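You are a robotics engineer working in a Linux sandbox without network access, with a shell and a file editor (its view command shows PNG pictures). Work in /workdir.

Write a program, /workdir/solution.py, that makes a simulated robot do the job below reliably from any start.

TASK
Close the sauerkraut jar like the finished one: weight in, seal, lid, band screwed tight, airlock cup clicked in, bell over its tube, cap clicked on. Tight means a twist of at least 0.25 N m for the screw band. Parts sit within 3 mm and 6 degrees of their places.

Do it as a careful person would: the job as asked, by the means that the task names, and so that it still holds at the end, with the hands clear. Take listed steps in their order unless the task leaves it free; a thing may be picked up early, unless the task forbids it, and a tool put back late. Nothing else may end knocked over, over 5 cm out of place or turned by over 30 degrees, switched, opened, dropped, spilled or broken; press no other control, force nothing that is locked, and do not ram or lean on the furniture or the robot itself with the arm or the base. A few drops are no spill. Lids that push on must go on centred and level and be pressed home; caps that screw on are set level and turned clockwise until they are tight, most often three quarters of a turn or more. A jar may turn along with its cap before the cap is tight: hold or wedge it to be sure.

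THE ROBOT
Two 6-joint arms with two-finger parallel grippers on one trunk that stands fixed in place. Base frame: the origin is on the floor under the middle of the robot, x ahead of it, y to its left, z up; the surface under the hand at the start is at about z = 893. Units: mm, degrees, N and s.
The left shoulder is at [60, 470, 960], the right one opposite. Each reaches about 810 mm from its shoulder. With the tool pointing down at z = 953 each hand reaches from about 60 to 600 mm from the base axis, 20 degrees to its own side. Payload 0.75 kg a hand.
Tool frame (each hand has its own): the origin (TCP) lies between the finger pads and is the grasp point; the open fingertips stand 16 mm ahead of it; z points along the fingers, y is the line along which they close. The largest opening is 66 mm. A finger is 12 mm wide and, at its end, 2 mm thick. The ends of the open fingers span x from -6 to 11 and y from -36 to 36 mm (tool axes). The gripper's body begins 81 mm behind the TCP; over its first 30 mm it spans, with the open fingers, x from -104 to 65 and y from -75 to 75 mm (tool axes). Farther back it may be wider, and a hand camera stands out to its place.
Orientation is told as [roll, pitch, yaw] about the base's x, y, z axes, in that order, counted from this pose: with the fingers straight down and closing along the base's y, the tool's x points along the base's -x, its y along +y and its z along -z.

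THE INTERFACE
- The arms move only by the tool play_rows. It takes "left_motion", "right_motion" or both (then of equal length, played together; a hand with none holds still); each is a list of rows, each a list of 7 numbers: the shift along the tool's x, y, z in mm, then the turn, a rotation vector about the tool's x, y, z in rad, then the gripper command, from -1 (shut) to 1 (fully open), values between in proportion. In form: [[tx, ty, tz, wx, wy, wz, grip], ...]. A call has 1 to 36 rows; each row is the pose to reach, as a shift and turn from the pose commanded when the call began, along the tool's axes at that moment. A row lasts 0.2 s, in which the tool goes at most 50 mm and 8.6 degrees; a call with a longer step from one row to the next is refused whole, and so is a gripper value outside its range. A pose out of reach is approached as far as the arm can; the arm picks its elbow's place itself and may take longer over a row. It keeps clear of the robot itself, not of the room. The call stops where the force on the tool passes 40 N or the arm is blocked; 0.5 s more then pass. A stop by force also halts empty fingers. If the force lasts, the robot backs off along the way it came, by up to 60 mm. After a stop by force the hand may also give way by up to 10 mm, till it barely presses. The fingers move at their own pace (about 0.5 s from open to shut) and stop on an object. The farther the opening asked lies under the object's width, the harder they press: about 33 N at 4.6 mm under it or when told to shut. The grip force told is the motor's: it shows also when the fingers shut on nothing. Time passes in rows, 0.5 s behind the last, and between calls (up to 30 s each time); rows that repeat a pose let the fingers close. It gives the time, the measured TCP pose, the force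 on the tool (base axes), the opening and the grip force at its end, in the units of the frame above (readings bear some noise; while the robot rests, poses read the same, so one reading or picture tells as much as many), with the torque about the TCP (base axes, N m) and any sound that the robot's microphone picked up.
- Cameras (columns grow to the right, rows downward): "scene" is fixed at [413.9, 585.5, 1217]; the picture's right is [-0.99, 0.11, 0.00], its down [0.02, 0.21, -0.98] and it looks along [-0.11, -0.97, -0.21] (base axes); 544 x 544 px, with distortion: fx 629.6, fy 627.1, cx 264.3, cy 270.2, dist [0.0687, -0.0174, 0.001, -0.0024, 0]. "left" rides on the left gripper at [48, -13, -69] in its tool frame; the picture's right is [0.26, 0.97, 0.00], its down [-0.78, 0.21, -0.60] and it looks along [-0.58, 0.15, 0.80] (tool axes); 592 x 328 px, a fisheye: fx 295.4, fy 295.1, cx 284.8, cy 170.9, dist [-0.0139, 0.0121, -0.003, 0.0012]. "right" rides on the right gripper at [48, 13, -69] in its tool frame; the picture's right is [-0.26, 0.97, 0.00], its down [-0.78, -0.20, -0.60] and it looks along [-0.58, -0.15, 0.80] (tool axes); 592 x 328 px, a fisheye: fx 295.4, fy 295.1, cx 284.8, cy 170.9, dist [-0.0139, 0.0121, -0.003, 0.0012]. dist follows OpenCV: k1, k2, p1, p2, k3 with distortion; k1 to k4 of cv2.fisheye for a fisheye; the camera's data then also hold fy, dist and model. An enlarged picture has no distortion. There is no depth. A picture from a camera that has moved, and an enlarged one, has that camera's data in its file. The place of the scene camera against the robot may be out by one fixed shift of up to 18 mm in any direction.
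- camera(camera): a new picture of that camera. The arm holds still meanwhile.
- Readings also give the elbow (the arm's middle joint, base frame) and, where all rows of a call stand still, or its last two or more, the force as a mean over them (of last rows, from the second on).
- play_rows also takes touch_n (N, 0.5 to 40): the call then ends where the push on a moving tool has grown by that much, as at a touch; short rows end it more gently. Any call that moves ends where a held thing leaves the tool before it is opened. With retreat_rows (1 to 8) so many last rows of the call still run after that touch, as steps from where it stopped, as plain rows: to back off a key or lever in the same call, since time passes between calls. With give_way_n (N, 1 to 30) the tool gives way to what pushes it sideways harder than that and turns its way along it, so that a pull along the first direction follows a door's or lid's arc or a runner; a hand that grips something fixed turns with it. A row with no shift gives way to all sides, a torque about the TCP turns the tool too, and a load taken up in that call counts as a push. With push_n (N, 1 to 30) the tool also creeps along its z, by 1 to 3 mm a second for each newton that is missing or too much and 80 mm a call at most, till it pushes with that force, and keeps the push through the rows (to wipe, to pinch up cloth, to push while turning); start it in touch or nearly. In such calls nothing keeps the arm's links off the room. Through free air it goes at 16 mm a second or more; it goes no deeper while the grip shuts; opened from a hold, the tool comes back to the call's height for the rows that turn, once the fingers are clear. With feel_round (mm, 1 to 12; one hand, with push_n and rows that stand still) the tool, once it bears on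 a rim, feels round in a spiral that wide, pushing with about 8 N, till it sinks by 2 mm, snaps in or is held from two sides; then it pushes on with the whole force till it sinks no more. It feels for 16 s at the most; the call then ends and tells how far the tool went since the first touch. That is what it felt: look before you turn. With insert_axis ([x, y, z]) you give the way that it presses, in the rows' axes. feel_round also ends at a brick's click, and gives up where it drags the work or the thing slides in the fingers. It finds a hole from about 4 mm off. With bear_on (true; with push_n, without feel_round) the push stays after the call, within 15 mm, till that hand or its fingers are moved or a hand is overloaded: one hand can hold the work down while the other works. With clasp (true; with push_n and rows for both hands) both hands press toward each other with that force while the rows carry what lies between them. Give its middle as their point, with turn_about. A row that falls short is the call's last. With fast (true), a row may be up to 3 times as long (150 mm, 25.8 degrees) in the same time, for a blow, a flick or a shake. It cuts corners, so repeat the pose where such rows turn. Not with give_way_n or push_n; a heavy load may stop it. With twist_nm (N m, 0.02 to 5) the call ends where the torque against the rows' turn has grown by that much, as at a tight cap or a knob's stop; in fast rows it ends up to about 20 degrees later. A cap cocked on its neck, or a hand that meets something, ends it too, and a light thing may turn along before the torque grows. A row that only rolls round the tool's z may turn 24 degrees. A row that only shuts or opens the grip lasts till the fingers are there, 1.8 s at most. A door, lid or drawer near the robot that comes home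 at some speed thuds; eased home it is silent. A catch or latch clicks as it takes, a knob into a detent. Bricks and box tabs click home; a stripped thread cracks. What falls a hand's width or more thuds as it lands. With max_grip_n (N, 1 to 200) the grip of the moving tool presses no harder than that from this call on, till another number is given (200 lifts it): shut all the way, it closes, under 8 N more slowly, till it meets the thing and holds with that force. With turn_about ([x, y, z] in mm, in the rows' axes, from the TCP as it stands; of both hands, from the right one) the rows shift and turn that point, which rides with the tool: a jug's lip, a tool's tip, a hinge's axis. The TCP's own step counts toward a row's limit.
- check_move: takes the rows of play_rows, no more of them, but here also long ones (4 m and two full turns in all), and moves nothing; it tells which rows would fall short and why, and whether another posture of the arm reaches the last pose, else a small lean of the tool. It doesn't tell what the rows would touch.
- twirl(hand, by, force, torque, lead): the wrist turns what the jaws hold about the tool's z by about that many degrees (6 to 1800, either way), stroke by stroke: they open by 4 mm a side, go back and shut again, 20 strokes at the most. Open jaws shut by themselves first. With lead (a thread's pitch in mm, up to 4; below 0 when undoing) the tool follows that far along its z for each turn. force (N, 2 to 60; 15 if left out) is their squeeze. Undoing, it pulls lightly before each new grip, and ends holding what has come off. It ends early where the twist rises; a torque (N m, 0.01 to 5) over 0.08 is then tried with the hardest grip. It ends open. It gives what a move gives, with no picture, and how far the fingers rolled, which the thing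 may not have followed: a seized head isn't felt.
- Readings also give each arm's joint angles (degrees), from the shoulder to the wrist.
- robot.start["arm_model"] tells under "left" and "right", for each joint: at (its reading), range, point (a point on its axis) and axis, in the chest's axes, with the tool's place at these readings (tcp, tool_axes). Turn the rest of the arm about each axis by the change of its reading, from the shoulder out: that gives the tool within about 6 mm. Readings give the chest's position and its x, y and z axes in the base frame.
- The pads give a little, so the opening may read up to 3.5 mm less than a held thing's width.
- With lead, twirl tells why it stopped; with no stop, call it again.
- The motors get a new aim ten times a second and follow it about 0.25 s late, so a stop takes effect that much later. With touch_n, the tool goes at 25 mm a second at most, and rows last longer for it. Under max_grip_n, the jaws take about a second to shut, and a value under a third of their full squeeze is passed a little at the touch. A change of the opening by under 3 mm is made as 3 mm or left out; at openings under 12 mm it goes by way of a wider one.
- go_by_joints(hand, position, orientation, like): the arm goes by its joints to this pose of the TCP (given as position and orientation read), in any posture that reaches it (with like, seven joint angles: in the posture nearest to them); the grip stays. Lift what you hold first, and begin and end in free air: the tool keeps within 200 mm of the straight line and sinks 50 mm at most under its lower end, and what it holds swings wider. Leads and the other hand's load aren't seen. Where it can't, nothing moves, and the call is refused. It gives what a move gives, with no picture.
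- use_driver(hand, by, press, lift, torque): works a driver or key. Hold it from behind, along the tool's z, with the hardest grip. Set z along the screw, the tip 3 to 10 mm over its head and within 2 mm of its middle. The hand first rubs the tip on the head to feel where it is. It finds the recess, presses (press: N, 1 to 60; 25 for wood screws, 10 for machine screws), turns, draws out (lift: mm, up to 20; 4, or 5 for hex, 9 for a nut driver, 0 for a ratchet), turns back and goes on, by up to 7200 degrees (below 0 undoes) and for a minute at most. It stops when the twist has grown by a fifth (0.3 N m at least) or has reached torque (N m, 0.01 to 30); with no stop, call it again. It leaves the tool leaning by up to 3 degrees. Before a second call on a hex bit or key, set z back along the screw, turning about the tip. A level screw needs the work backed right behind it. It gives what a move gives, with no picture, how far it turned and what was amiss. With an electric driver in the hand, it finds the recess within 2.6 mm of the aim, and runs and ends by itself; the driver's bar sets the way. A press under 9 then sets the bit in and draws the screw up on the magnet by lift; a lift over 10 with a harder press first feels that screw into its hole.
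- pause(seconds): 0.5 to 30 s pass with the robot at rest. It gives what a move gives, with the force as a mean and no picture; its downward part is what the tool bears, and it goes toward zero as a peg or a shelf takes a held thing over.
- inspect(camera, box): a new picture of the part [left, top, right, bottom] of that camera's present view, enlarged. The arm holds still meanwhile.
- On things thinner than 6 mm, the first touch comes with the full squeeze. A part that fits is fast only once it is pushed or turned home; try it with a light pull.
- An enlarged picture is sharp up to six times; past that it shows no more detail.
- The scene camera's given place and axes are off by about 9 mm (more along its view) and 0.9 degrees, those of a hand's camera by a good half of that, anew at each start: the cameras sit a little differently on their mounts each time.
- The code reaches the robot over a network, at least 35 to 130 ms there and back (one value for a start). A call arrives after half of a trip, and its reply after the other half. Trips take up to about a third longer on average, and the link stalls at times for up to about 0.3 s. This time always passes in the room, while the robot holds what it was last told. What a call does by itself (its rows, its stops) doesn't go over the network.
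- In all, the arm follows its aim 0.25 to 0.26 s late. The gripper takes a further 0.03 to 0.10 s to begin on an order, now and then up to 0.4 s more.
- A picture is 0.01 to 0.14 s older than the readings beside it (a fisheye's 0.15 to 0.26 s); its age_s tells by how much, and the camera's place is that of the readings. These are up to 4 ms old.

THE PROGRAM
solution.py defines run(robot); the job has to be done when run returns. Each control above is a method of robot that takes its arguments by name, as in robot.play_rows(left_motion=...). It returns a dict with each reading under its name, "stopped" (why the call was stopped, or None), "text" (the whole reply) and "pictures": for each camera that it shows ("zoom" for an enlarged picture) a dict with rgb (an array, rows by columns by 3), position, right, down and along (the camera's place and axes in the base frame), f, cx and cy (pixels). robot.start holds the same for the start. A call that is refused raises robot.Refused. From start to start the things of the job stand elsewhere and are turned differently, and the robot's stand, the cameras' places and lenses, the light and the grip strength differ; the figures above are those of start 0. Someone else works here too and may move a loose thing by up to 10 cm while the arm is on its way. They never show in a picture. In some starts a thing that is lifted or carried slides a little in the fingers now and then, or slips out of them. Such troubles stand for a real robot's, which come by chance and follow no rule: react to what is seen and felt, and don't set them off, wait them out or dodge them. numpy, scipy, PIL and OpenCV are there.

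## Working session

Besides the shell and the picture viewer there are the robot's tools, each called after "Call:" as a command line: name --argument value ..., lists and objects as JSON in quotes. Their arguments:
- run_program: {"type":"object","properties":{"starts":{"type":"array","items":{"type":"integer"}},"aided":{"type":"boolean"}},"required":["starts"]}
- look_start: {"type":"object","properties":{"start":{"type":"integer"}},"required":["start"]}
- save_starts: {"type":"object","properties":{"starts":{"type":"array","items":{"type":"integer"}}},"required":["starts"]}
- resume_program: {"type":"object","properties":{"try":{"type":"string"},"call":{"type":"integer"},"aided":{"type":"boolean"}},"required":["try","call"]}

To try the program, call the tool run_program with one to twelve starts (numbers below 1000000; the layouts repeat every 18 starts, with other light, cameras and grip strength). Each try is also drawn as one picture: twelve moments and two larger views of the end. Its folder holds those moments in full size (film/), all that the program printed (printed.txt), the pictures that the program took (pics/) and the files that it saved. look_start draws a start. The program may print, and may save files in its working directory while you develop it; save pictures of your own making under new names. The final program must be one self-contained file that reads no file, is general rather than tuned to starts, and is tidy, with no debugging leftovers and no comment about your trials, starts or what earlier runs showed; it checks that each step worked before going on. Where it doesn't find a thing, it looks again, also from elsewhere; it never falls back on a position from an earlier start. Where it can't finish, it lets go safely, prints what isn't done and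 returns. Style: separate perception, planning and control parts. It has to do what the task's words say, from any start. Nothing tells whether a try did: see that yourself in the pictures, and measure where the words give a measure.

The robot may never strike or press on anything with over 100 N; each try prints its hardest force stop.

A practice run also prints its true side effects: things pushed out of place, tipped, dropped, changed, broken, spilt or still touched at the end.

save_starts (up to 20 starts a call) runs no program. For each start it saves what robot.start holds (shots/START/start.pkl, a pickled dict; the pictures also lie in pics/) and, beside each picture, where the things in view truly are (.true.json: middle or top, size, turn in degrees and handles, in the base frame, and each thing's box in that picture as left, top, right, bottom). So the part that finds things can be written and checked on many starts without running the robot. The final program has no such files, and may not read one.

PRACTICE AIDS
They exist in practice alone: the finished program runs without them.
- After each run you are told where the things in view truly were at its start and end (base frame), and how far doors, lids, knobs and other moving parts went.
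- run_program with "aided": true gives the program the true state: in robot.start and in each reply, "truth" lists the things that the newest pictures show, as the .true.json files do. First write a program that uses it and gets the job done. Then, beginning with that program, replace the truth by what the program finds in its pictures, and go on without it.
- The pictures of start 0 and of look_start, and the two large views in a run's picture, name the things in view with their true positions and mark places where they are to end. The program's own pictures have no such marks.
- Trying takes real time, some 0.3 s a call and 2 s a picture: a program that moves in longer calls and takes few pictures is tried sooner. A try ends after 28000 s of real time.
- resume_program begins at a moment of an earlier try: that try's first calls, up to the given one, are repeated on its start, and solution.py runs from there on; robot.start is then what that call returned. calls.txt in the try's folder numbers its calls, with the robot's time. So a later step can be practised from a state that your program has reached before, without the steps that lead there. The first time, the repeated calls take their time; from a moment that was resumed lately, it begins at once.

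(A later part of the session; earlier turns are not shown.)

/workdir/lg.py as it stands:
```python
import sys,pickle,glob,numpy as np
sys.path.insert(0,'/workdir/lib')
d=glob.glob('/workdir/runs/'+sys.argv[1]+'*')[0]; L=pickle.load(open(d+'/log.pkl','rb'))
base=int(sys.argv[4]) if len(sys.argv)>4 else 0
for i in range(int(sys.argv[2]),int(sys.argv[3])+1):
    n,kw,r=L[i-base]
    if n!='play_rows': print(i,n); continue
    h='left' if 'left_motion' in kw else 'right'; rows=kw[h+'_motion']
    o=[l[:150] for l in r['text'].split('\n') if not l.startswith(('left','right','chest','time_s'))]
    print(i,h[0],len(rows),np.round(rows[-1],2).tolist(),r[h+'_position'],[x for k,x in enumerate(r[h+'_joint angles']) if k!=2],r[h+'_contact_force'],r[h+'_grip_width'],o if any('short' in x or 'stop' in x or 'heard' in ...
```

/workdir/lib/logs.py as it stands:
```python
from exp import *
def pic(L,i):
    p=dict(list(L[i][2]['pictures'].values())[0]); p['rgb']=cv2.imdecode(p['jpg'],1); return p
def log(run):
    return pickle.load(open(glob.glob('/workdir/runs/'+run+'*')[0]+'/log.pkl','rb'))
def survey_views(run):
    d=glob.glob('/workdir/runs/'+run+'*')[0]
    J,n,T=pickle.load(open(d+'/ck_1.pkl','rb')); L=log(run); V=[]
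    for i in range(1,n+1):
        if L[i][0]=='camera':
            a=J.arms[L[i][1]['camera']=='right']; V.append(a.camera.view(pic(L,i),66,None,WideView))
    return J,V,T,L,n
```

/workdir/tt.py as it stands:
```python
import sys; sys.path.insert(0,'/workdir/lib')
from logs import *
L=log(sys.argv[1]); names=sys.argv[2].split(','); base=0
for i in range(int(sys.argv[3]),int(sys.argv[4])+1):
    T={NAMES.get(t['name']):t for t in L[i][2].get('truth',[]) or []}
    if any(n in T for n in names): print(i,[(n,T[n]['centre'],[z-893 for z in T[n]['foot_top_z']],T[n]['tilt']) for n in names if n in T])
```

```bash
cd /workdir; sed -n 1,330p src/c_perception.py; cat dev.sh; cat build.py
```

```text
# ================================================================ perception

class View:
    """An enlarged (pinhole) picture, with the pose of its camera."""

    def __init__(self, picture, pose, white=1.0):
        self.rgb = np.asarray(picture["rgb"], np.uint8)
        self.f, self.centre = picture["f"], np.array([picture["cx"], picture["cy"]])
        self.pose, self.white = pose, white
        self.size = np.array(self.rgb.shape[1::-1])
        self.smooth = cv2.GaussianBlur(self.rgb.astype(np.float32), (0, 0), 0.9)
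        self.maps = {}

    def project(self, points):
        q = self.pose.local(points)
        return self.centre + self.f * q[..., :2] / np.maximum(q[..., 2:], 1e-3)

    def rays(self, pixels):
        q = (np.asarray(pixels, float) - self.centre) / self.f
        return unit(np.concatenate([q, np.ones(q.shape[:-1] + (1,))], -1)) @ self.pose.R.T

    def inside(self, pixels, margin=0):
        return np.all((pixels >= margin) & (pixels <= self.size - 1 - margin), axis=-1)

    def sample(self, image, pixels):
        pixels = np.asarray(pixels, np.float32)
        return cv2.remap(image, pixels[..., 0], pixels[..., 1], cv2.INTER_LINEAR, borderMode=cv2.BORDER_REPLICATE)

    def cast(self):
        """The picture's colour cast, from its bright, nearly grey pixels; None if it has too few."""
        pixels = self.smooth[::4, ::4].reshape(-1, 3)
        top = pixels.max(1)
        grey = pixels[(top > 110) & (top < 248) & (pixels.min(1) > 0.75 * top)]
        return np.median(grey / grey.mean(1, keepdims=True), axis=0) if len(grey) > 1500 else None

    def likeness(self, colour):
        """Per pixel, from 0 to 1, how well it fits a part's colour."""
        if "hsv" not in self.maps:
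            balanced = np.minimum(self.smooth / (255 * self.white), 0.98 / np.max(self.white))
            self.maps["hsv"] = cv2.cvtColor(balanced.astype(np.float32), cv2.COLOR_RGB2HSV)
        if colour not in self.maps:
            hue, saturation, value = COLOURS[colour]
            h, s, v = cv2.split(self.maps["hsv"])
            fit = within(s, *saturation, 0.35 * saturation[0] or 0.08) * within(np.minimum(v, 1), *value, 0.08)
            if hue:
                off_hue = np.abs((h - np.mean(hue) + 180) % 360 - 180) - np.ptp(hue) / 2
                glaring = (self.smooth.max(-1) > 246) * within(s, 0.25, 1, 0.1) * within(off_hue, -180, 10, 6)
                fit = np.maximum(fit * within(off_hue, -180, 0, 6), 0.7 * glaring)
            self.maps[colour] = fit.astype(np.float32)
        return self.maps[colour]

    def washed_out(self, pixels, normals):
        """Whether the picture is burnt white on both sides of these edge points."""
        sides = self.sample(self.smooth, pixels[:, None] + np.array([-3, 3])[:, None] * normals[:, None])
        return sides.min((1, 2)) > 236


class WideView(View):
    """A whole fisheye picture."""

    def __init__(self, picture, pose, white=1.0):
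        super().__init__(picture, pose, white)
        self.dist = picture["dist"]

    def project(self, points):
        return fisheye_pixels(self.pose.local(points), self.f, self.centre, self.dist)

    def rays(self, pixels):
        q = (np.asarray(pixels, float) - self.centre) / self.f
        angle = bent = np.linalg.norm(q, axis=-1, keepdims=True)
        for _ in range(3):
            angle = bent / fisheye_gain(angle, self.dist)
        return np.concatenate([unit(q) * np.sin(angle), np.cos(angle)], -1) @ self.pose.R.T

    def shown(self):
        """The pixels that are clear of the fingers."""
        return ~self.covered([self.fingers], 2)

    def read(self, image, points):
        """An image's values where these points (rows by columns by 3) fall in it; zero outside it."""
        pixels = self.project(points).astype(np.float32)
        return cv2.remap(image.astype(np.float32), pixels[..., 0], pixels[..., 1], cv2.INTER_LINEAR)

    def covered(self, things, grow):
        """The pixels that these things cover, or nearly."""
        grid = np.mgrid[:self.size[0]:3, :self.size[1]:3].T + 1
        rays, depth = self.rays(grid.reshape(-1, 2)), np.full(grid.size // 2, np.inf)
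        for thing in things:
            depth = np.minimum(depth, thing.depth(self.pose.p[None], rays, clear=True))
        mask = cv2.dilate(np.isfinite(depth).reshape(grid.shape[:2]).astype(np.uint8), np.ones((2 * grow + 1,) * 2))
        return np.kron(mask, np.ones((3, 3), np.uint8))[:self.size[1], :self.size[0]] > 0


def fisheye_gain(angle, dist):
    square = np.minimum(angle, 1.2) ** 2
    return 1 + square * (dist[0] + square * (dist[1] + square * (dist[2] + square * dist[3])))


def fisheye_pixels(points, f, centre, dist):
    off_axis = np.hypot(points[..., 0], points[..., 1]) + 1e-9
    angle = np.arctan2(off_axis, points[..., 2])
    return centre + points[..., :2] * (f * angle * fisheye_gain(angle, dist) / off_axis)[..., None]


def within(x, low, high, soft):
    return np.clip(np.minimum(x - low, high - x) / soft + 1, 0, 1)


class Blocks:
    """Convex blocks, each given by its corners."""

    def __init__(self, pose, blocks):
        self.planes = [ConvexHull(pose.apply(corners)).equations - (0, 0, 0, 0.7) for corners in blocks]

    def contains(self, points):
        return np.any([np.all(points @ planes[:, :3].T + planes[:, 3] < 0, axis=-1) for planes in self.planes], axis=0)

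    def depth(self, origins, directions, clear=False):
        depth = np.full(len(directions), np.inf)
        for planes in self.planes:
            slope = directions @ planes[:, :3].T
            t = -(origins @ planes[:, :3].T + planes[:, 3]) / np.where(np.abs(slope) < 1e-9, 1e-9, slope)
            enter, leave = np.where(slope < 0, t, 0).max(1), np.where(slope >= 0, t, np.inf).min(1)
            depth = np.where(enter < leave, np.minimum(depth, enter), depth)
        return depth


def nearest(things, eye, directions, clear=False):
    """How far rays go before one of these things stops them."""
    return np.min([np.full(len(directions), np.inf)] + [thing.depth(eye[None], directions, clear) for thing in things], axis=0)


class Outline:
    """The edge points of a body that a view should show."""

    def __init__(self, view, body, others, spacing=7):
        frame, eye = body.frame(), view.pose.p
        step = max(0.7, spacing * np.linalg.norm(body.point(body.height) - eye) / view.f)
        rows = []
        for shape in body.shapes:
            points, tangents, outward, faces, contour = shape.edges(frame.local(eye), step)
            rows.append((frame.apply(points), tangents @ frame.R.T, outward @ frame.R.T,
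                         np.array(shape.colours, "U8")[faces], contour))
        points, tangents, outward, colours, contour = (np.concatenate(part) for part in zip(*rows))
        pixels = view.project(points)
        along = unit(view.project(points + 0.01 * tangents) - pixels)
        normals = np.c_[-along[:, 1], along[:, 0]]
        normals *= np.where(np.sum(normals * (view.project(points + 0.01 * outward) - pixels), 1) < 0, -1, 1)[:, None]
        lifted = points + 0.25 * outward - eye
        keep = view.inside(pixels, 4) & (view.pose.local(points)[:, 2] > 10)
        keep &= nearest([body, *others], eye, unit(lifted)) > np.linalg.norm(lifted, axis=1) - 0.3
        border = contour & np.isinf(body.depth(eye[None], view.rays(pixels + 3 * normals), clear=True))
        self.points, self.pixels, self.normals, self.colours, self.border = (
            part[keep] for part in (points, pixels, normals, colours, border))


def edge_peaks(view, pixels, normals, reach, faint=0.035):
    """Edges that cross the lines through these pixels: offsets (px), trust from 0 to 1, and the lines' pixels."""
    steps = np.arange(-reach - 2, reach + 3)
    lines = pixels[:, None] + steps[None, :, None] * normals[:, None]
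    along = np.c_[-normals[:, 1], normals[:, 0]][:, None]
    strips = [np.log(view.sample(view.smooth, lines + k * along) + 20) for k in (-3, -1.5, 0, 1.5, 3)]
    mean = np.mean(strips, axis=0)
    contrast = np.linalg.norm(mean[:, 2:] - mean[:, :-2], axis=2)
    sideways = np.linalg.norm(strips[4] - strips[0], axis=2)[:, 1:-1] / 3
    strength = np.maximum(contrast - sideways, 0) * view.inside(lines[:, 1:-1], 1)
    before, here, after = strength[:, :-2], strength[:, 1:-1], strength[:, 2:]
    offsets = steps[2:-2] + np.clip(0.5 * (before - after) / np.minimum(before - 2 * here + after, -1e-6), -1, 1)
    return offsets, ((here >= before) & (here > after)) * here ** 2 / (here ** 2 + faint ** 2), lines[:, 2:-2]


def likeliest(offsets, trust):
    """Of the edges on each line, the best one near the line's middle."""
    reach = offsets.shape[1] // 2
    best = np.argmax(trust * np.exp(-0.5 * (np.arange(-reach, reach + 1) / (0.6 * reach)) ** 2), axis=1)
    rows = np.arange(len(best))
    return offsets[rows, best], trust[rows, best]


def find_edges(view, outline, reach):
    """For each outline point, the offset to the likeliest edge of the right colour, and the trust in it."""
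    faint = np.where(outline.colours == "ice", 0.018, 0.035)[:, None]
    offsets, trust, lines = edge_peaks(view, outline.pixels, outline.normals, reach, faint)
    for colour in set(outline.colours) - {"glass"}:
        rows, floor = outline.colours == colour, 0.6 if colour == "ice" else 0.1
        inner, outer = (view.sample(view.likeness(colour), lines[rows] + k * outline.normals[rows][:, None])
                        for k in (-3, 3))
        trust[rows] *= np.where(outline.border[rows][:, None], (floor + (1 - floor) * inner) * (1 - 0.6 * outer),
                                0.6 * (floor + (1 - floor) * np.maximum(inner, outer)))
    return likeliest(offsets, trust)


def offset_rates(view, points, normals):
    """How fast each point's picture moves along its normal (px) as the point moves (mm)."""
    q = view.pose.local(points)
    rates = np.c_[normals, -np.sum(normals * q[:, :2], 1) / q[:, 2]] * view.f / q[:, 2:]
    return rates @ view.pose.R.T


def robust_step(rates, offsets, trust, reach, prior, back):
    """The change of parameters that best explains edge offsets, and its covariance."""
    change, noise = np.zeros(rates.shape[1]), 0.7 + 0.6 * reach
    for scale in (reach, 0.6 * reach, 0.4 * reach, 0.3 * reach):
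        weight = trust / (1 + ((offsets - rates @ change) / scale) ** 2) ** 2 / noise ** 2
        matrix = rates.T @ (rates * weight[:, None]) + prior
        change = np.linalg.solve(matrix, rates.T @ (weight * offsets) + prior @ back)
    return change, np.linalg.inv(matrix)


class Fit(Body):
    """A body as found in a view, with the share of its outline that the picture bears out."""
    support, score, seen, cov = 0.0, 0.0, 0, 1e4 * np.eye(5)

    def good(self, support=0.45):
        """Support counts the silhouette alone, score all edges."""
        return self.seen >= 20 and (self.support > support or self.score > max(support, 0.5))


class Doubt:
    """How far a guess may be off: shifts (mm) along some axes and turns (degrees) about them."""

    def __init__(self, shift, tilt, axes=np.eye(3)):
        self.shift = axes @ np.diag(np.broadcast_to(shift, 3) ** -2.0) @ axes.T
        self.tilt = axes @ np.diag(np.radians(np.broadcast_to(tilt, 3)) ** -2.0) @ axes.T

    def weights(self, sideways):
        return block_diag(self.shift, sideways.T @ self.tilt @ sideways)


def refine(view, guess, doubt, others=(), start=None, reaches=(16, 12, 8, 6, 4, 3, 3)):
    """Fit a body's pose to the edges in a view. The guess serves as a prior."""
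    fit = Fit(guess.shapes, (start or guess).base, (start or guess).axis)
    for reach in reaches:
        outline = Outline(view, fit, others)
        if len(outline.points) < 12:
            return Fit(fit.shapes, fit.base, fit.axis)
        offsets, trust = find_edges(view, outline, reach)
        pivot, sideways = fit.pivot(), np.array(across(fit.axis)).T
        rates = offset_rates(view, outline.points, outline.normals)
        rates = np.c_[rates, np.cross(outline.points - pivot, rates) @ sideways]
        back = np.r_[guess.pivot() - pivot, np.cross(fit.axis, guess.axis) @ sideways]
        change, cov = robust_step(rates, offsets, trust, reach, doubt.weights(sideways), back)
        moved = fit.placed(pivot + change[:3], turn(sideways @ change[3:]) @ fit.axis)
        fit = Fit(moved.shapes, moved.base, moved.axis)
        good = np.minimum(trust / 0.35, 1) * (np.abs(offsets - rates @ change) < 1.5)
        telling = np.where(view.washed_out(outline.pixels, outline.normals), 0.25, 1.0)
        fit.seen, fit.score, fit.cov = int(outline.border.sum()), np.average(good, weights=telling), cov
        fit.support = np.average(good, weights=telling * outline.border) if fit.seen >= 12 else fit.score
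    return fit


def best_fit(view, guess, doubt, others=(), start=None, thorough=False):
    """Fit a body; if the fit is weak, or where asked, also from some places nearby."""
    scale = view.f / np.linalg.norm(guess.middle() - view.pose.p)
    reach = int(np.clip(3.5 * scale, 12, 26))
    best = refine(view, guess, doubt, others, start, (reach, 3 * reach // 4, reach // 2, 6, 4, 3, 3))
    if thorough or best.support < 0.6:
        along = unit(guess.middle() - view.pose.p)
        for way in (best.axis, unit(np.cross(best.axis, along) + 1e-6), 1.5 * along):
            for side in (-2, 2):
                fit = refine(view, guess, doubt, others, Body(best.shapes, best.base + side * way, best.axis), (8, 6, 4, 3, 3))
                best = max(best, fit, key=lambda entry: entry.score)
    return best


def acquire(view, guess, others=(), within_mm=25.0, scales=(0.88, 0.94, 1, 1.06, 1.13)):
    """Slide the body's silhouette over the picture to where its colours are; returns the match and the body there."""
    cell, eye = 6, view.pose.p
    count = view.size[0] // cell
    distance = np.linalg.norm(guess.middle() - eye)
    reach = int(np.ceil(within_mm * view.f / distance / cell))
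    pad = min(reach, count // 3)

    def grid(margin):
        return view.rays((np.mgrid[-margin:count + margin, -margin:count + margin].T.reshape(-1, 2) + 0.5) * cell - 0.5)

    shown, rays = (nearest(others, eye, grid(0)) > distance).reshape(count, count), grid(pad)
    shifts = np.mgrid[-reach:reach + 1, -reach:reach + 1].T
    best = (-np.inf, guess)
    for scale in scales:
        body = Body(guess.shapes, guess.base + (scale - 1) * (guess.middle() - eye), guess.axis)
        colours, score = body.colours_seen(eye, rays), 0
        for colour in set(colours) - {"", "white", "glass"}:
            mask = (colours == colour).reshape(count + 2 * pad, -1).astype(np.float32)
            rim = cv2.dilate(mask, np.ones((7, 7))) - mask
            fit = cv2.resize(view.likeness(colour)[:count * cell, :count * cell], (count, count),
                             interpolation=cv2.INTER_AREA)
            for evidence, template in ((2 * fit - 1, mask), (-fit, rim)):
                padded = np.pad(evidence * shown, reach + pad).astype(np.float32)
                score = score + cv2.matchTemplate(padded, template, cv2.TM_CCORR)
        score = score - 0.05 * np.abs(score).max() * (np.sum(shifts ** 2, -1) / reach ** 2 + ((scale - 1) / 0.15) ** 2)
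        at = np.unravel_index(np.argmax(score), score.shape)
        if score[at] > best[0]:
            moved = eye + view.rays(view.project(body.middle()) + cell * shifts[at]) * distance * scale
            best = (score[at], Body(guess.shapes, body.base + moved - body.middle(), guess.axis))
    return best


def find_among(view, guesses, doubt, others, within_mm):
    """Fit a body that lies roughly like one of these guesses."""
    found = sorted(((*acquire(view, guess, others, within_mm, (0.95, 1, 1.05)), guess) for guess in guesses),
                   key=lambda entry: -entry[0])
    return max((best_fit(view, guess, doubt, others, start) for _, start, guess in found[:3]), key=lambda fit: fit.score)


def find_load(view, trust):
    """Fit the thing in the fingers, which may have slid along the pads and turned about the line between them.

    Its distance from the camera is hard to tell. Unless it has plainly slid, only a share (trust) of that change is taken."""
    guess, others, axes, pad = view.load.carried(view.tool), [view.fingers], view.tool.R, view.tool.apply(PAD)
    clear = guess.shapes[0].clear
    fit = best_fit(view, guess, Doubt((3, 0.7, 3), (2, 6, 2), axes), others, thorough=clear)
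    if not fit.good(0.7) or apart(fit, guess):
        doubt = Doubt((8, 0.7, 8), (2, 15, 2), axes)
        turned = [guess.carried(Pose().turned(spin(axes[:, 1], by), pad)) for by in (0, -8, 8, -16, 16)]
        fits = [refine(view, guess, doubt, others, Body(start.shapes, start.base + slid * UP, start.axis))
                for start in turned for slid in (0, -4.5, 4.5)] if clear else [find_among(view, turned, doubt, others, 12)]
        fit = max([fit] + fits, key=lambda entry: entry.score)
    show(view, fit, others, "held")
    height = (pad - guess.base) @ guess.axis
    shift, ray = fit.point(height) - guess.point(height), unit(guess.point(height) - view.pose.p)
    if np.linalg.norm(np.cross(shift, ray)) < 1.5:
        fit.base -= (1 - trust) * (shift @ ray) * ray
    return fit


def apart(a, b):
#!/bin/bash
# dev.sh [ckpath first last] | dev.sh - first last
cd /workdir; python3 build.py
if [ -z "$1" ] || [ "$1" = "-" ]; then ck=None; else ck="'$1'"; fi
cat > solution.py <<EOT
import sys
sys.path.insert(0,'/workdir/lib')
from exp import main
def run(robot): main(robot,$ck,${2:-0},${3:-99})
EOT
import glob,sys,ast
s=''.join(open(f).read() for f in sorted(glob.glob('/workdir/src/*.py')))
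open('/workdir/lib/prog.py','w').write(s)
if len(sys.argv)>1:
    L=s.split('\n'); drop=set()
    for n in ast.walk(ast.parse(s)):
        if isinstance(n,ast.Expr) and isinstance(n.value,ast.Call) and getattr(n.value.func,'id','') in('trace','show'): drop|=set(range(n.lineno-1,n.end_lineno))
        if isinstance(n,ast.FunctionDef) and n.name in('trace','show'): drop|=set(range(n.lineno-1,n.end_lineno+2))
    s='\n'.join(l for i,l in enumerate(L) if i not in drop); compile(s,'s','exec')
    open('/workdir/solution.py','w').write(s)
```

```bash
cd /workdir; for s in 30 33 78; do echo == $s; sed -n '/CHECKPOINT 4/,/CHECKPOINT 5/p' runs/044_start$s/out.txt | grep -v "ERR\|caught\|turned [0-9.]* [0-9.]* None" | cut -c1-200; done; sed -n '/CHECKPOINT 5/,/CHECKPOINT 6/p' runs/044_start34/out.txt | grep -v "ERR\|caught" | cut -c1-200
```

```text
== 30
[212] CHECKPOINT 4 212
[212] TIME 239.0 295.3 wall 438.81 cpu 57.97 table 894.08
[212]   TRUE lid [1. 1.] z [122. 145.] tilt 0 yaw -86.0
[212] grasp band 10.02 left 30.0
[216] aim band [ 0.06  0.31 -0.77] tilt 0.1 sup 0.91 0.91 274 [0.16 0.07 0.12]
[218] aim band [ 0.19 -0.01 -0.59] tilt 0.04 sup 0.91 0.93 307 [0.11 0.05 0.08]
[228] grip 0.57 60.7 24.8
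[230] load band [-0.51  0.07 -0.43] turned 0.12 sup 0.8 0.88 214 w 60.7
[232] aim jar [ 1.78 -0.73 -0.51] tilt 0.29 sup 0.6 0.58 192 [0.15 0.06 0.2 ]
[234] load band [-0.01 -0.02 -0.  ] turned 0.06 sup 0.78 0.86 217 w 60.7
[236] aim jar [-0.52 -0.11  0.91] tilt 0.4 sup 0.64 0.61 161 [0.1  0.11 0.24]
[242] lined up band [-0.13  0.28  1.13]
[243] load band [-0.02 -0.   -0.01] turned 0.03 sup 0.78 0.87 219 w 60.7
[247] load band [0.03 0.06 0.01] turned 0.06 sup 0.74 0.76 218 w 60.7
[247] lowered band 119.92 [ 0.38 -1.25  1.03] 0.59
[252] seat band [-0.47 -0.71  6.36] 0.15 0.88 0.9 213
[252] screwing 34.37 left [-67.05  70.68   0.39] 90.0 14.0
[256] aim jar [ 0.17 -0.81 -0.87] tilt 0.8 sup 0.59 0.36 189 [0.23 0.08 0.19]
[259] neck 54.1 25.1
[275] neck 54.1 25.0
[277] aim jar [ 0.49  1.48 -0.87] tilt 0.26 sup 0.73 0.69 180 [0.07 0.11 0.21]
[279] aim jar [-0.32  0.08 -0.26] tilt 0.17 sup 0.75 0.69 225 [0.05 0.07 0.13]
[294] PRINT band screwed tight: the fingers did not get down round the band
[298] aim jar [ 0.39  0.19 -0.92] tilt 2.23 sup 0.73 0.78 246 [0.06 0.05 0.23]
[299] seat band [ 0.35 -0.2   5.51] 1.46 0.91 0.91 312
[299] screwing 15.78 left [0. 0. 0.] 90.0 0.0
[303] aim jar [ 2.97  0.32 -0.85] tilt 0.75 sup 0.57 0.35 190 [0.21 0.11 0.19]
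[308] neck 54.2 25.0
[310] aim jar [-0.35 -0.06  0.38] tilt 0.3 sup 0.75 0.7 198 [0.06 0.1  0.18]
[312] aim jar [-0.44 -0.02  0.37] tilt 0.19 sup 0.75 0.7 247 [0.05 0.07 0.12]
[331] EVENT play_rows [] stopped in row 13 (left hand): the torque grew by the amount asked; the commanded pose is now the measured one
[331] turned 544.53 65.67 stopped in row 13 (left hand): the torque grew by the amount asked; the commanded pose is now the measured one 60.5 [-0.29, -0.29, -0.55] [ 382.55   83.41 1025.72]
[332] EVENT play_rows [] stopped in row 5 (left hand): the torque grew by the amount asked; the commanded pose is now the measured one
[332] turned 545.05 0.51 stopped in row 5 (left hand): the torque grew by the amount asked; the commanded pose is now the measured one 60.5 [-0.29, -0.33, -0.07] [ 382.65   83.51 1025.71]
[338] CHECKPOINT 5 338
== 33
[214] CHECKPOINT 4 214
[214] TIME 51.8 281.6 wall 427.67 cpu 50.29 table 893.62
[214]   TRUE lid [-2.  0.] z [122. 145.] tilt 0 yaw -123.0
[214] grasp band 6.21 right 24.0
[217] aim band [ 0.59  0.79 -0.78] tilt 0.17 sup 0.9 0.92 275 [0.1  0.09 0.14]
[219] aim band [ 0.37  0.25 -0.45] tilt 0.23 sup 0.89 0.91 308 [0.07 0.07 0.09]
[225] grip 0.6 61.5 22.0
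[227] load band [-0.6   0.01  0.17] turned 0.19 sup 0.76 0.85 234 w 61.5
[229] aim jar [-1.66 -0.53 -0.08] tilt 0.56 sup 0.75 0.82 75 [0.65 0.34 0.5 ]
[231] load band [ 0.47 -0.11  2.44] turned 1.53 sup 0.78 0.86 219 w 60.5
[233] aim jar [0.2  0.42 0.3 ] tilt 0.66 sup 0.63 0.57 156 [0.12 0.05 0.37]
[239] lined up band [-0.03  0.46  2.79]
[240] load band [ 0. -0. -0.] turned 0.08 sup 0.78 0.86 228 w 60.5
[242] load band [-0.28  0.01 -0.19] turned 0.61 sup 0.75 0.73 225 w 60.5
[242] lowered band 120.0 [-0.26 -0.32 -1.11] 0.67
[247] seat band [-0.23  0.1   4.62] 0.19 0.88 0.92 223
[247] screwing 68.53 right [-49.93 -13.31  -0.21] 72.0 14.0
[250] aim jar [-1.18 -1.09 -1.71] tilt 0.09 sup 0.8 0.64 127 [0.08 0.18 0.11]
[257] neck 62.3 33.3
[260] PRINT band screwed tight: the fingers did not get hold of the jar
[263] aim jar [-6.97 11.57  1.44] tilt 2.13 sup 0.94 0.85 212 [0.08 0.06 0.24]
[264] seat band [0.   0.29 4.63] 0.58 0.92 0.84 279
[264] screwing 66.23 right [-41.4  -33.47  -0.18] 72.0 14.0
[267] aim jar [-0.61 -0.7   0.71] tilt 0.39 sup 0.78 0.71 115 [0.11 0.2  0.16]
[271] neck 52.2 33.1
[288] neck 52.2 33.4
[290] aim jar [0.19 0.79 0.28] tilt 1.34 sup 0.57 0.71 192 [0.11 0.06 0.18]
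[292] aim jar [ 0.13 -0.26 -0.51] tilt 0.25 sup 0.63 0.63 230 [0.07 0.04 0.11]
[307] EVENT play_rows [] stopped in row 8 (right hand): the torque grew by the amount asked; the commanded pose is now the measured one
[307] turned 514.3 35.53 stopped in row 8 (right hand): the torque grew by the amount asked; the commanded pose is now the measured one 60.1 [0.27, -0.17, -0.18] [ 449.79 -155.94 1028.62]
[309] EVENT play_rows [] stopped in row 7 (right hand): the torque grew by the amount asked; the commanded pose is now the measured one
[309] turned 567.18 30.97 stopped in row 7 (right hand): the torque grew by the amount asked; the commanded pose is now the measured one 51.5 [0.61, 0.04, -0.84] [ 440.38 -142.03 1028.97]
[315] PRINT band screwed tight: the fingers did not get hold of the band
[315] screwing 27.28 right [0. 0. 0.] 90.0 0.0
[318] aim jar [ 4.94  3.16 -4.1 ] tilt 0.33 sup 0.59 0.32 186 [0.18 0.08 0.14]
[322] neck 56.9 33.5
[325] PRINT band screwed tight: the fingers did not get hold of the jar
[325] screwing 28.0 right [0. 0. 0.] 90.0 0.0
[327] aim jar [-1.25  0.49 -1.13] tilt 0.53 sup 0.56 0.29 190 [0.18 0.08 0.16]
[331] neck 55.5 33.0
[333] aim jar [-1.5   0.57 -3.23] tilt 0.22 sup 0.63 0.63 178 [0.11 0.07 0.2 ]
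[335] aim jar [-1.39 -0.46 -0.81] tilt 0.29 sup 0.74 0.68 220 [0.08 0.04 0.12]
[344] EVENT play_rows [] stopped in row 14 (right hand): the torque grew by the amount asked; the commanded pose is now the measured one
[344] turned 639.92 72.74 stopped in row 14 (right hand): the torque grew by the amount asked; the commanded pose is now the measured one 60.2 [0.15, -0.22, -0.57] [ 454.24 -154.08 1028.3 ]
[345] EVENT play_rows [] stopped in row 5 (right hand): the torque grew by the amount asked; the commanded pose is now the measured one
[345] turned 640.03 0.11 stopped in row 5 (right hand): the torque grew by the amount asked; the commanded pose is now the measured one 60.2 [0.26, -0.18, -0.04] [ 454.24 -153.98 1028.3 ]
[351] CHECKPOINT 5 351
== 78
[210] CHECKPOINT 4 210
[210] TIME 49.8 284.7 wall 431.34 cpu 48.39 table 893.44
[210]   TRUE lid [-1.  0.] z [122. 144.] tilt 0 yaw -125.0
[210] staging band 54.37 [] left 58.0 [364.98 -43.35 921.87]
[214] aim band [2.71 0.19 0.73] tilt 0.24 sup 0.61 0.78 170 [0.27 0.19 0.07]
[216] aim band [ 0.19 -0.09  0.03] tilt 0.19 sup 0.59 0.74 202 [0.18 0.12 0.05]
[225] grip 12.12 60.5 27.5
[228] PRINT band screwed tight: the fingers did not get hold of the band
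[228] staging band 66.58 [] left 60.0 [364.71 -43.2  921.3 ]
[231] aim band [ 1.59  0.84 -0.06] tilt 0.15 sup 0.64 0.77 180 [0.28 0.19 0.07]
[233] aim band [2.08 0.18 1.26] tilt 0.37 sup 0.65 0.79 200 [0.16 0.1  0.06]
[246] grip 3.76 9.5 26.9
[249] PRINT band screwed tight: the fingers did not get hold of the band
[249] staging band 66.74 [] left 60.0 [364.71 -43.2  921.21]
[252] aim band [-0.19  2.97  1.27] tilt 7.06 sup 0.24 0.29 227 [3.13 1.23 0.48]
[253] aim band [ 0.89 28.94 -0.22] tilt 0.16 sup 0.89 0.9 116 [0.44 0.19 0.13]
[253] PRINT band screwed tight: the band has been moved
[253] staging band 37.75 [] left 52.0 [365.84 -43.82 918.43]
[256] aim band [ 0.52 -0.24  0.64] tilt 0.21 sup 0.85 0.9 182 [0.23 0.13 0.08]
[258] aim band [-0.39  0.2  -0.07] tilt 0.15 sup 0.89 0.93 204 [0.12 0.07 0.06]
[271] grip 4.46 61.2 27.1
[273] load band [ 0.67  1.02 -0.12] turned 0.34 sup 0.62 0.74 145 w 61.2
[275] load band [ 0.01  0.13 -0.02] turned 0.03 sup 0.63 0.78 151 w 61.2
[281] aim band [-0.98  0.59 -1.49] tilt 0.19 sup 0.87 0.91 180 [0.21 0.11 0.07]
[281] grasp band 6.7 right 18.0
[285] aim band [0.11 2.01 0.66] tilt 0.21 sup 0.88 0.91 279 [0.12 0.06 0.14]
[287] aim band [-0.39  0.34  0.21] tilt 0.22 sup 0.88 0.91 332 [0.08 0.04 0.09]
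[293] grip 0.3 61.2 26.8
[295] load band [ 0.07 -0.03 -0.31] turned 0.26 sup 0.72 0.82 255 w 61.2
[297] aim jar [ 0.44 -1.44 -1.17] tilt 0.25 sup 0.81 0.89 76 [0.31 0.22 0.3 ]
[299] load band [-0.02  0.02 -0.01] turned 0.16 sup 0.72 0.81 257 w 61.2
[301] aim jar [ 0.93  0.55 -0.96] tilt 0.44 sup 0.59 0.66 213 [0.07 0.05 0.16]
[307] lined up band [ 1.26 -0.13 -0.13]
[308] load band [0.03 0.   0.01] turned 0.25 sup 0.74 0.84 259 w 61.2
[311] load band [-0.16 -0.   -0.09] turned 0.2 sup 0.69 0.77 257 w 61.2
[311] lowered band 119.73 [-0.56 -0.38  1.25] 0.13
[316] seat band [ 0.42 -0.56  7.25] 0.26 0.83 0.89 235
[316] screwing 33.62 right [-46.52 -11.44   0.84] 90.0 14.0
[320] aim jar [-1.09 -1.27  1.76] tilt 0.4 sup 0.59 0.35 186 [0.19 0.09 0.19]
[324] neck 54.1 27.1
[345] neck 54.1 26.7
[347] aim jar [2.39 0.86 0.53] tilt 1.61 sup 0.53 0.73 193 [0.12 0.07 0.19]
[349] aim jar [0.79 0.59 0.19] tilt 1.83 sup 0.55 0.69 240 [0.1  0.05 0.14]
[366] EVENT play_rows [] stopped in row 14 (right hand): the torque grew by the amount asked; the commanded pose is now the measured one
[366] turned 546.82 68.07 stopped in row 14 (right hand): the torque grew by the amount asked; the commanded pose is now the measured one 60.2 [-0.29, 0.29, -0.17] [ 416.01 -104.66 1028.1 ]
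[367] EVENT play_rows [] stopped in row 5 (right hand): the torque grew by the amount asked; the commanded pose is now the measured one
[367] turned 550.03 3.21 stopped in row 5 (right hand): the torque grew by the amount asked; the commanded pose is now the measured one 60.2 [-0.18, 0.25, -0.07] [ 415.61 -105.06 1028.  ]
[373] CHECKPOINT 5 373
[315] CHECKPOINT 5 315
[315] TIME 495.1 490.1 wall 737.4 cpu 67.16 table 893.59
[315]   TRUE band [0. 0.] z [113. 132.] tilt 0 yaw -78.0
[315] grasp cup 3.5 left 36.0
[318] aim cup [-0.89 -0.26  0.66] tilt 0.58 sup 0.91 0.7 155 [0.08 0.07 0.27]
[320] aim cup [-0.34 -0.27  0.82] tilt 0.11 sup 0.96 0.77 246 [0.03 0.05 0.15]
[330] grip 4.59 33.3 9.5
[332] load cup [ 0.26 -0.1   0.47] turned 1.06 sup 0.88 0.66 118 w 33.3
[334] aim jar [-0.34 -1.72 -0.65] tilt 0.14 sup 0.73 0.86 119 [0.21 0.29 0.21]
[336] load cup [-0.01  0.04 -0.04] turned 0.3 sup 0.79 0.63 115 w 33.3
[338] aim jar [ 0.91 -0.37 -0.06] tilt 0.25 sup 0.89 0.83 85 [0.16 0.33 0.2 ]
[344] lined up cup [0.97 1.28 2.71]
[345] load cup [ 0.04 -0.09 -0.02] turned 0.31 sup 0.81 0.66 108 w 32.5
[348] load cup [ 0.12 -0.02 -0.17] turned 1.03 sup 0.81 0.63 109 w 32.5
[348] lowered cup 131.0 [-0.08  1.38  2.24] 1.26
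[353] seat cup [ 0.04 -0.04  1.91] 0.19 0.82 0.71 150
[353] pressing right 15.0
[356] aim jar [0.82 0.88 0.36] tilt 0.23 sup 0.98 0.53 192 [0.06 0.05 0.11]
[358] aim jar [-0.21  0.01  0.01] tilt 0.19 sup 0.94 0.52 241 [0.04 0.04 0.08]
[360] EVENT play_rows [] stopped in row 3 (right hand): the held thing left the tool; the commanded pose is now the measured one
[361] EVENT play_rows [] stopped in row 4 (right hand): the held thing left the tool; the commanded pose is now the measured one
[368] press cup 4 [-1.54 -0.69 -1.2 ] [-4.5, -4.6, -4.7] None
[369] press cup 8 [-1.7  -1.67 -3.16] [-2.1, -3.5, -0.2] None
[370] press cup 12 [-1.17 -2.1  -3.56] [6.9, 6.7, 12.9] None
[371] press cup 16 [-0.96 -3.43 -4.34] [6.0, 5.0, 16.1] None
[372] press cup 20 [-1.51 -4.05 -5.58] [1.2, 1.0, 14.5] None
[373] press cup 24 [-0.98 -5.57 -6.92] [-5.4, -6.4, 12.4] None
[374] press cup 28 [-1.34 -5.29 -6.82] [-3.0, -2.8, 16.9] None
[375] press cup 32 [-1.68 -5.3  -6.91] [-5.5, -7.0, 20.1] None
[376] press cup 36 [-1.87 -5.3  -6.91] [-5.3, -5.3, 24.9] None
[379] PRINT cup clicked in: the cup did not click
[381] aim jar [-6.97  6.15 -0.96] tilt 0.63 sup 0.94 0.52 261 [0.05 0.05 0.18]
[382] seat cup [-0.09  0.02  1.47] 0.24 0.91 0.75 122
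[382] pressing right 18.0
[384] aim jar [-0.01  0.24  0.11] tilt 0.26 sup 0.98 0.5 178 [0.07 0.06 0.13]
[386] aim jar [-0.02 -0.19 -0.1 ] tilt 0.19 sup 0.93 0.52 236 [0.05 0.05 0.08]
[393] press cup 4 [-0.01 -1.74  0.24] [-4.3, -6.0, -1.4] None
[394] press cup 8 [-0.17 -2.13 -1.23] [-0.7, -0.8, 5.4] None
[395] press cup 12 [-0.34 -2.34 -1.62] [2.5, 1.8, 13.4] None
[396] press cup 16 [-0.9  -3.42 -2.19] [-2.4, -2.5, 12.0] None
[397] EVENT play_rows ['heard: snap'] None
[397] press cup 20 [-1.14 -3.67 -2.77] [-3.0, -4.8, 13.7] None
[400] CHECKPOINT 6 400
```

```bash
cd /workdir; python3 lg.py 044_start34 355 379 | cut -c1-260; python3 tt.py 044_start34 cup,jar 357 379
```

```text
355 r 17 [-277.97, 236.85, 42.69, -0.06, -0.25, -0.52, 1.0] [383.0, -63.8, 1124.6] [51.4, 26.5, 41.0, 0.3, 96.7, -3.5] [-8.5, -10.5, -8.8] 66.0 
356 inspect
357 r 5 [5.6, -3.5, 9.53, -0.01, -0.0, 0.0, 1.0] [386.7, -64.7, 1106.6] [50.8, 25.1, 47.0, 0.9, 92.2, -3.9] [12.2, 13.7, 8.3] 66.0 
358 inspect
359 r 2 [0.0, 0.0, 0.0, 0.0, 0.0, 0.0, -1.0] [385.6, -65.4, 1106.9] [50.8, 24.8, 47.4, 1.0, 92.2, -3.9] [-2.5, -0.6, -0.4] 31.7 
360 r 4 [1.02, -0.41, -2.67, 0.0, 0.01, 0.0, -1.0] [388.6, -69.7, 1108.1] [50.5, 24.7, 47.2, 0.2, 92.7, -3.7] [0.3, -0.8, -0.4] 0.5 ['stopped in row 3 (right hand): the held thing left the tool; the commanded pose is now the measured one']
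361 r 4 [-0.87, 4.38, -15.58, -0.02, -0.02, -0.01, -1.0] [385.1, -69.3, 1117.2] [50.4, 24.7, 45.5, 1.4, 94.1, -4.2] [-4.9, -6.1, -3.6] 0.0 ['stopped in row 4 (right hand): the held thing left the tool; the commanded pose is now the measured one']
362 r 4 [0.0, 1.48, -5.7, -0.0, -0.01, 0.0, -1.0] [385.4, -67.9, 1115.1] [50.5, 24.7, 45.9, 1.4, 93.5, -4.1] [2.8, 3.0, -1.4] 0.0 
363 r 4 [1.02, -0.17, 2.64, 0.0, 0.01, 0.0, -1.0] [384.2, -68.1, 1115.3] [50.5, 24.7, 45.9, 1.6, 93.7, -4.1] [5.5, 7.1, 2.7] 0.0 
364 r 4 [0.02, -0.14, -0.01, -0.0, -0.0, 0.0, -1.0] [383.8, -68.4, 1113.0] [50.5, 24.6, 46.4, 1.7, 93.7, -4.1] [-3.8, -4.0, -6.5] 0.0 
365 r 10 [4.51, 0.31, 16.25, 0.01, -0.01, 0.0, -1.0] [384.7, -67.4, 1099.3] [50.7, 22.7, 52.5, 1.0, 88.4, -3.6] [7.4, 7.6, 4.7] 0.0 
366 r 4 [0.93, -0.54, 3.74, 0.0, 0.01, -0.0, -1.0] [383.9, -67.4, 1093.6] [50.9, 22.6, 53.6, 0.8, 87.8, -4.1] [3.9, 3.8, 1.0] 0.0 
367 r 4 [-0.4, 0.15, -1.21, 0.01, -0.0, 0.0, -1.0] [384.7, -67.5, 1093.7] [51.0, 22.6, 53.6, 0.4, 87.7, -3.6] [8.9, 11.6, 6.0] 0.0 
368 r 4 [2.08, 0.15, 6.02, -0.0, 0.02, 0.0, -1.0] [383.4, -68.6, 1093.5] [51.0, 22.6, 53.6, 0.4, 88.2, -3.6] [-4.5, -4.6, -4.7] 0.0 
369 r 4 [1.97, 0.13, 5.95, -0.0, 0.02, 0.0, -1.0] [383.3, -69.5, 1091.5] [51.0, 22.6, 53.9, 0.3, 88.2, -3.6] [-2.1, -3.5, -0.2] 0.0 
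370 r 4 [1.92, 0.13, 5.93, -0.0, 0.02, 0.0, -1.0] [383.8, -69.9, 1091.1] [50.8, 22.6, 54.0, 0.4, 88.2, -4.0] [6.9, 6.7, 12.9] 0.0 
371 r 4 [1.93, 0.14, 5.94, -0.0, 0.02, 0.0, -1.0] [384.1, -71.2, 1090.3] [50.7, 22.6, 54.1, 0.5, 88.2, -4.0] [6.0, 5.0, 16.1] 0.0 
372 r 4 [1.84, 0.08, 5.88, -0.0, 0.02, 0.0, -1.0] [383.6, -71.7, 1089.0] [50.8, 22.7, 54.2, 0.3, 88.5, -3.9] [1.2, 1.0, 14.5] 0.0 
373 r 4 [1.7, 0.17, 5.82, -0.0, 0.02, 0.0, -1.0] [384.2, -73.1, 1087.6] [50.7, 22.7, 54.3, 0.2, 88.7, -4.0] [-5.4, -6.4, 12.4] 0.0 
374 r 4 [1.62, 0.17, 5.79, -0.0, 0.02, 0.0, -1.0] [383.8, -72.8, 1087.7] [50.8, 22.7, 54.3, 0.1, 88.7, -4.0] [-3.0, -2.8, 16.9] 0.0 
375 r 4 [1.76, 0.18, 5.85, -0.0, 0.02, 0.0, -1.0] [383.5, -72.8, 1087.6] [50.8, 22.7, 54.3, 0.2, 88.8, -4.0] [-5.5, -7.0, 20.1] 0.0 
376 r 4 [1.67, 0.06, 5.8, -0.0, 0.02, 0.0, -1.0] [383.3, -72.8, 1087.6] [50.8, 22.7, 54.3, 0.2, 88.8, -4.1] [-5.3, -5.3, 24.9] 0.0 
377 r 4 [-12.03, -0.81, -54.17, 0.01, -0.15, -0.0, -1.0] [382.0, -70.4, 1100.6] [50.9, 21.6, 53.9, 0.6, 87.8, -3.8] [-1.2, -1.4, -0.8] 0.0 
378 r 8 [-9.82, -0.34, -32.43, -0.01, 0.0, -0.0, -1.0] [381.5, -70.2, 1136.1] [50.7, 25.3, 40.7, 1.2, 97.5, -4.2] [-10.6, -11.8, -10.4] 0.0 
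379 r 2 [0.0, 0.0, 0.0, 0.0, 0.0, 0.0, 1.0] [381.6, -70.0, 1137.0] [50.7, 25.5, 40.3, 1.2, 97.7, -4.2] [-8.1, -9.9, -7.4] 65.8 
357 [('cup', [383.0, -73.0, 1056.0], [131.0, 196.0], 0), ('jar', [383.0, -72.0, 955.0], [0.0, 125.0], 0)]
358 [('cup', [383.0, -73.0, 1056.0], [131.0, 196.0], 0), ('jar', [383.0, -72.0, 955.0], [0.0, 125.0], 0)]
359 [('cup', [382.0, -73.0, 1057.0], [130.0, 197.0], 2), ('jar', [383.0, -72.0, 955.0], [0.0, 125.0], 0)]
360 [('cup', [376.0, -67.0, 1057.0], [130.0, 198.0], 4), ('jar', [378.0, -68.0, 956.0], [0.0, 126.0], 1)]
361 [('cup', [378.0, -69.0, 1056.0], [131.0, 196.0], 0), ('jar', [378.0, -69.0, 955.0], [0.0, 125.0], 0)]
362 [('cup', [378.0, -69.0, 1056.0], [131.0, 196.0], 0), ('jar', [378.0, -69.0, 955.0], [0.0, 125.0], 0)]
363 [('cup', [378.0, -69.0, 1056.0], [131.0, 196.0], 0), ('jar', [378.0, -69.0, 955.0], [0.0, 125.0], 0)]
364 [('cup', [378.0, -69.0, 1056.0], [131.0, 196.0], 0), ('jar', [378.0, -69.0, 955.0], [0.0, 125.0], 0)]
365 [('cup', [378.0, -69.0, 1056.0], [131.0, 196.0], 0), ('jar', [378.0, -69.0, 955.0], [0.0, 125.0], 0)]
366 [('cup', [378.0, -69.0, 1056.0], [131.0, 196.0], 0), ('jar', [378.0, -69.0, 955.0], [0.0, 125.0], 0)]
367 [('cup', [378.0, -69.0, 1056.0], [131.0, 196.0], 1), ('jar', [378.0, -69.0, 955.0], [0.0, 125.0], 0)]
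368 [('cup', [378.0, -69.0, 1056.0], [131.0, 196.0], 0), ('jar', [378.0, -69.0, 955.0], [0.0, 125.0], 0)]
369 [('cup', [378.0, -70.0, 1056.0], [130.0, 197.0], 2), ('jar', [378.0, -69.0, 955.0], [0.0, 125.0], 0)]
370 [('cup', [378.0, -70.0, 1056.0], [130.0, 197.0], 3), ('jar', [378.0, -69.0, 955.0], [0.0, 125.0], 0)]
371 [('cup', [378.0, -71.0, 1056.0], [129.0, 197.0], 4), ('jar', [378.0, -69.0, 955.0], [0.0, 125.0], 0)]
372 [('cup', [378.0, -70.0, 1057.0], [129.0, 199.0], 8), ('jar', [377.0, -66.0, 955.0], [0.0, 125.0], 0)]
373 [('cup', [376.0, -71.0, 1057.0], [128.0, 200.0], 10), ('jar', [373.0, -66.0, 956.0], [0.0, 127.0], 2)]
374 [('cup', [376.0, -71.0, 1057.0], [128.0, 200.0], 9), ('jar', [372.0, -66.0, 956.0], [0.0, 126.0], 1)]
375 [('cup', [375.0, -71.0, 1057.0], [128.0, 200.0], 9), ('jar', [372.0, -66.0, 956.0], [0.0, 126.0], 1)]
376 [('cup', [375.0, -71.0, 1057.0], [128.0, 200.0], 9), ('jar', [372.0, -66.0, 956.0], [0.0, 126.0], 1)]
377 [('cup', [376.0, -67.0, 1056.0], [131.0, 196.0], 0), ('jar', [376.0, -66.0, 955.0], [0.0, 125.0], 0)]
378 [('cup', [376.0, -67.0, 1056.0], [131.0, 196.0], 0), ('jar', [376.0, -66.0, 955.0], [0.0, 125.0], 0)]
379 [('cup', [376.0, -67.0, 1056.0], [131.0, 196.0], 0), ('jar', [376.0, -66.0, 955.0], [0.0, 125.0], 0)]
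```

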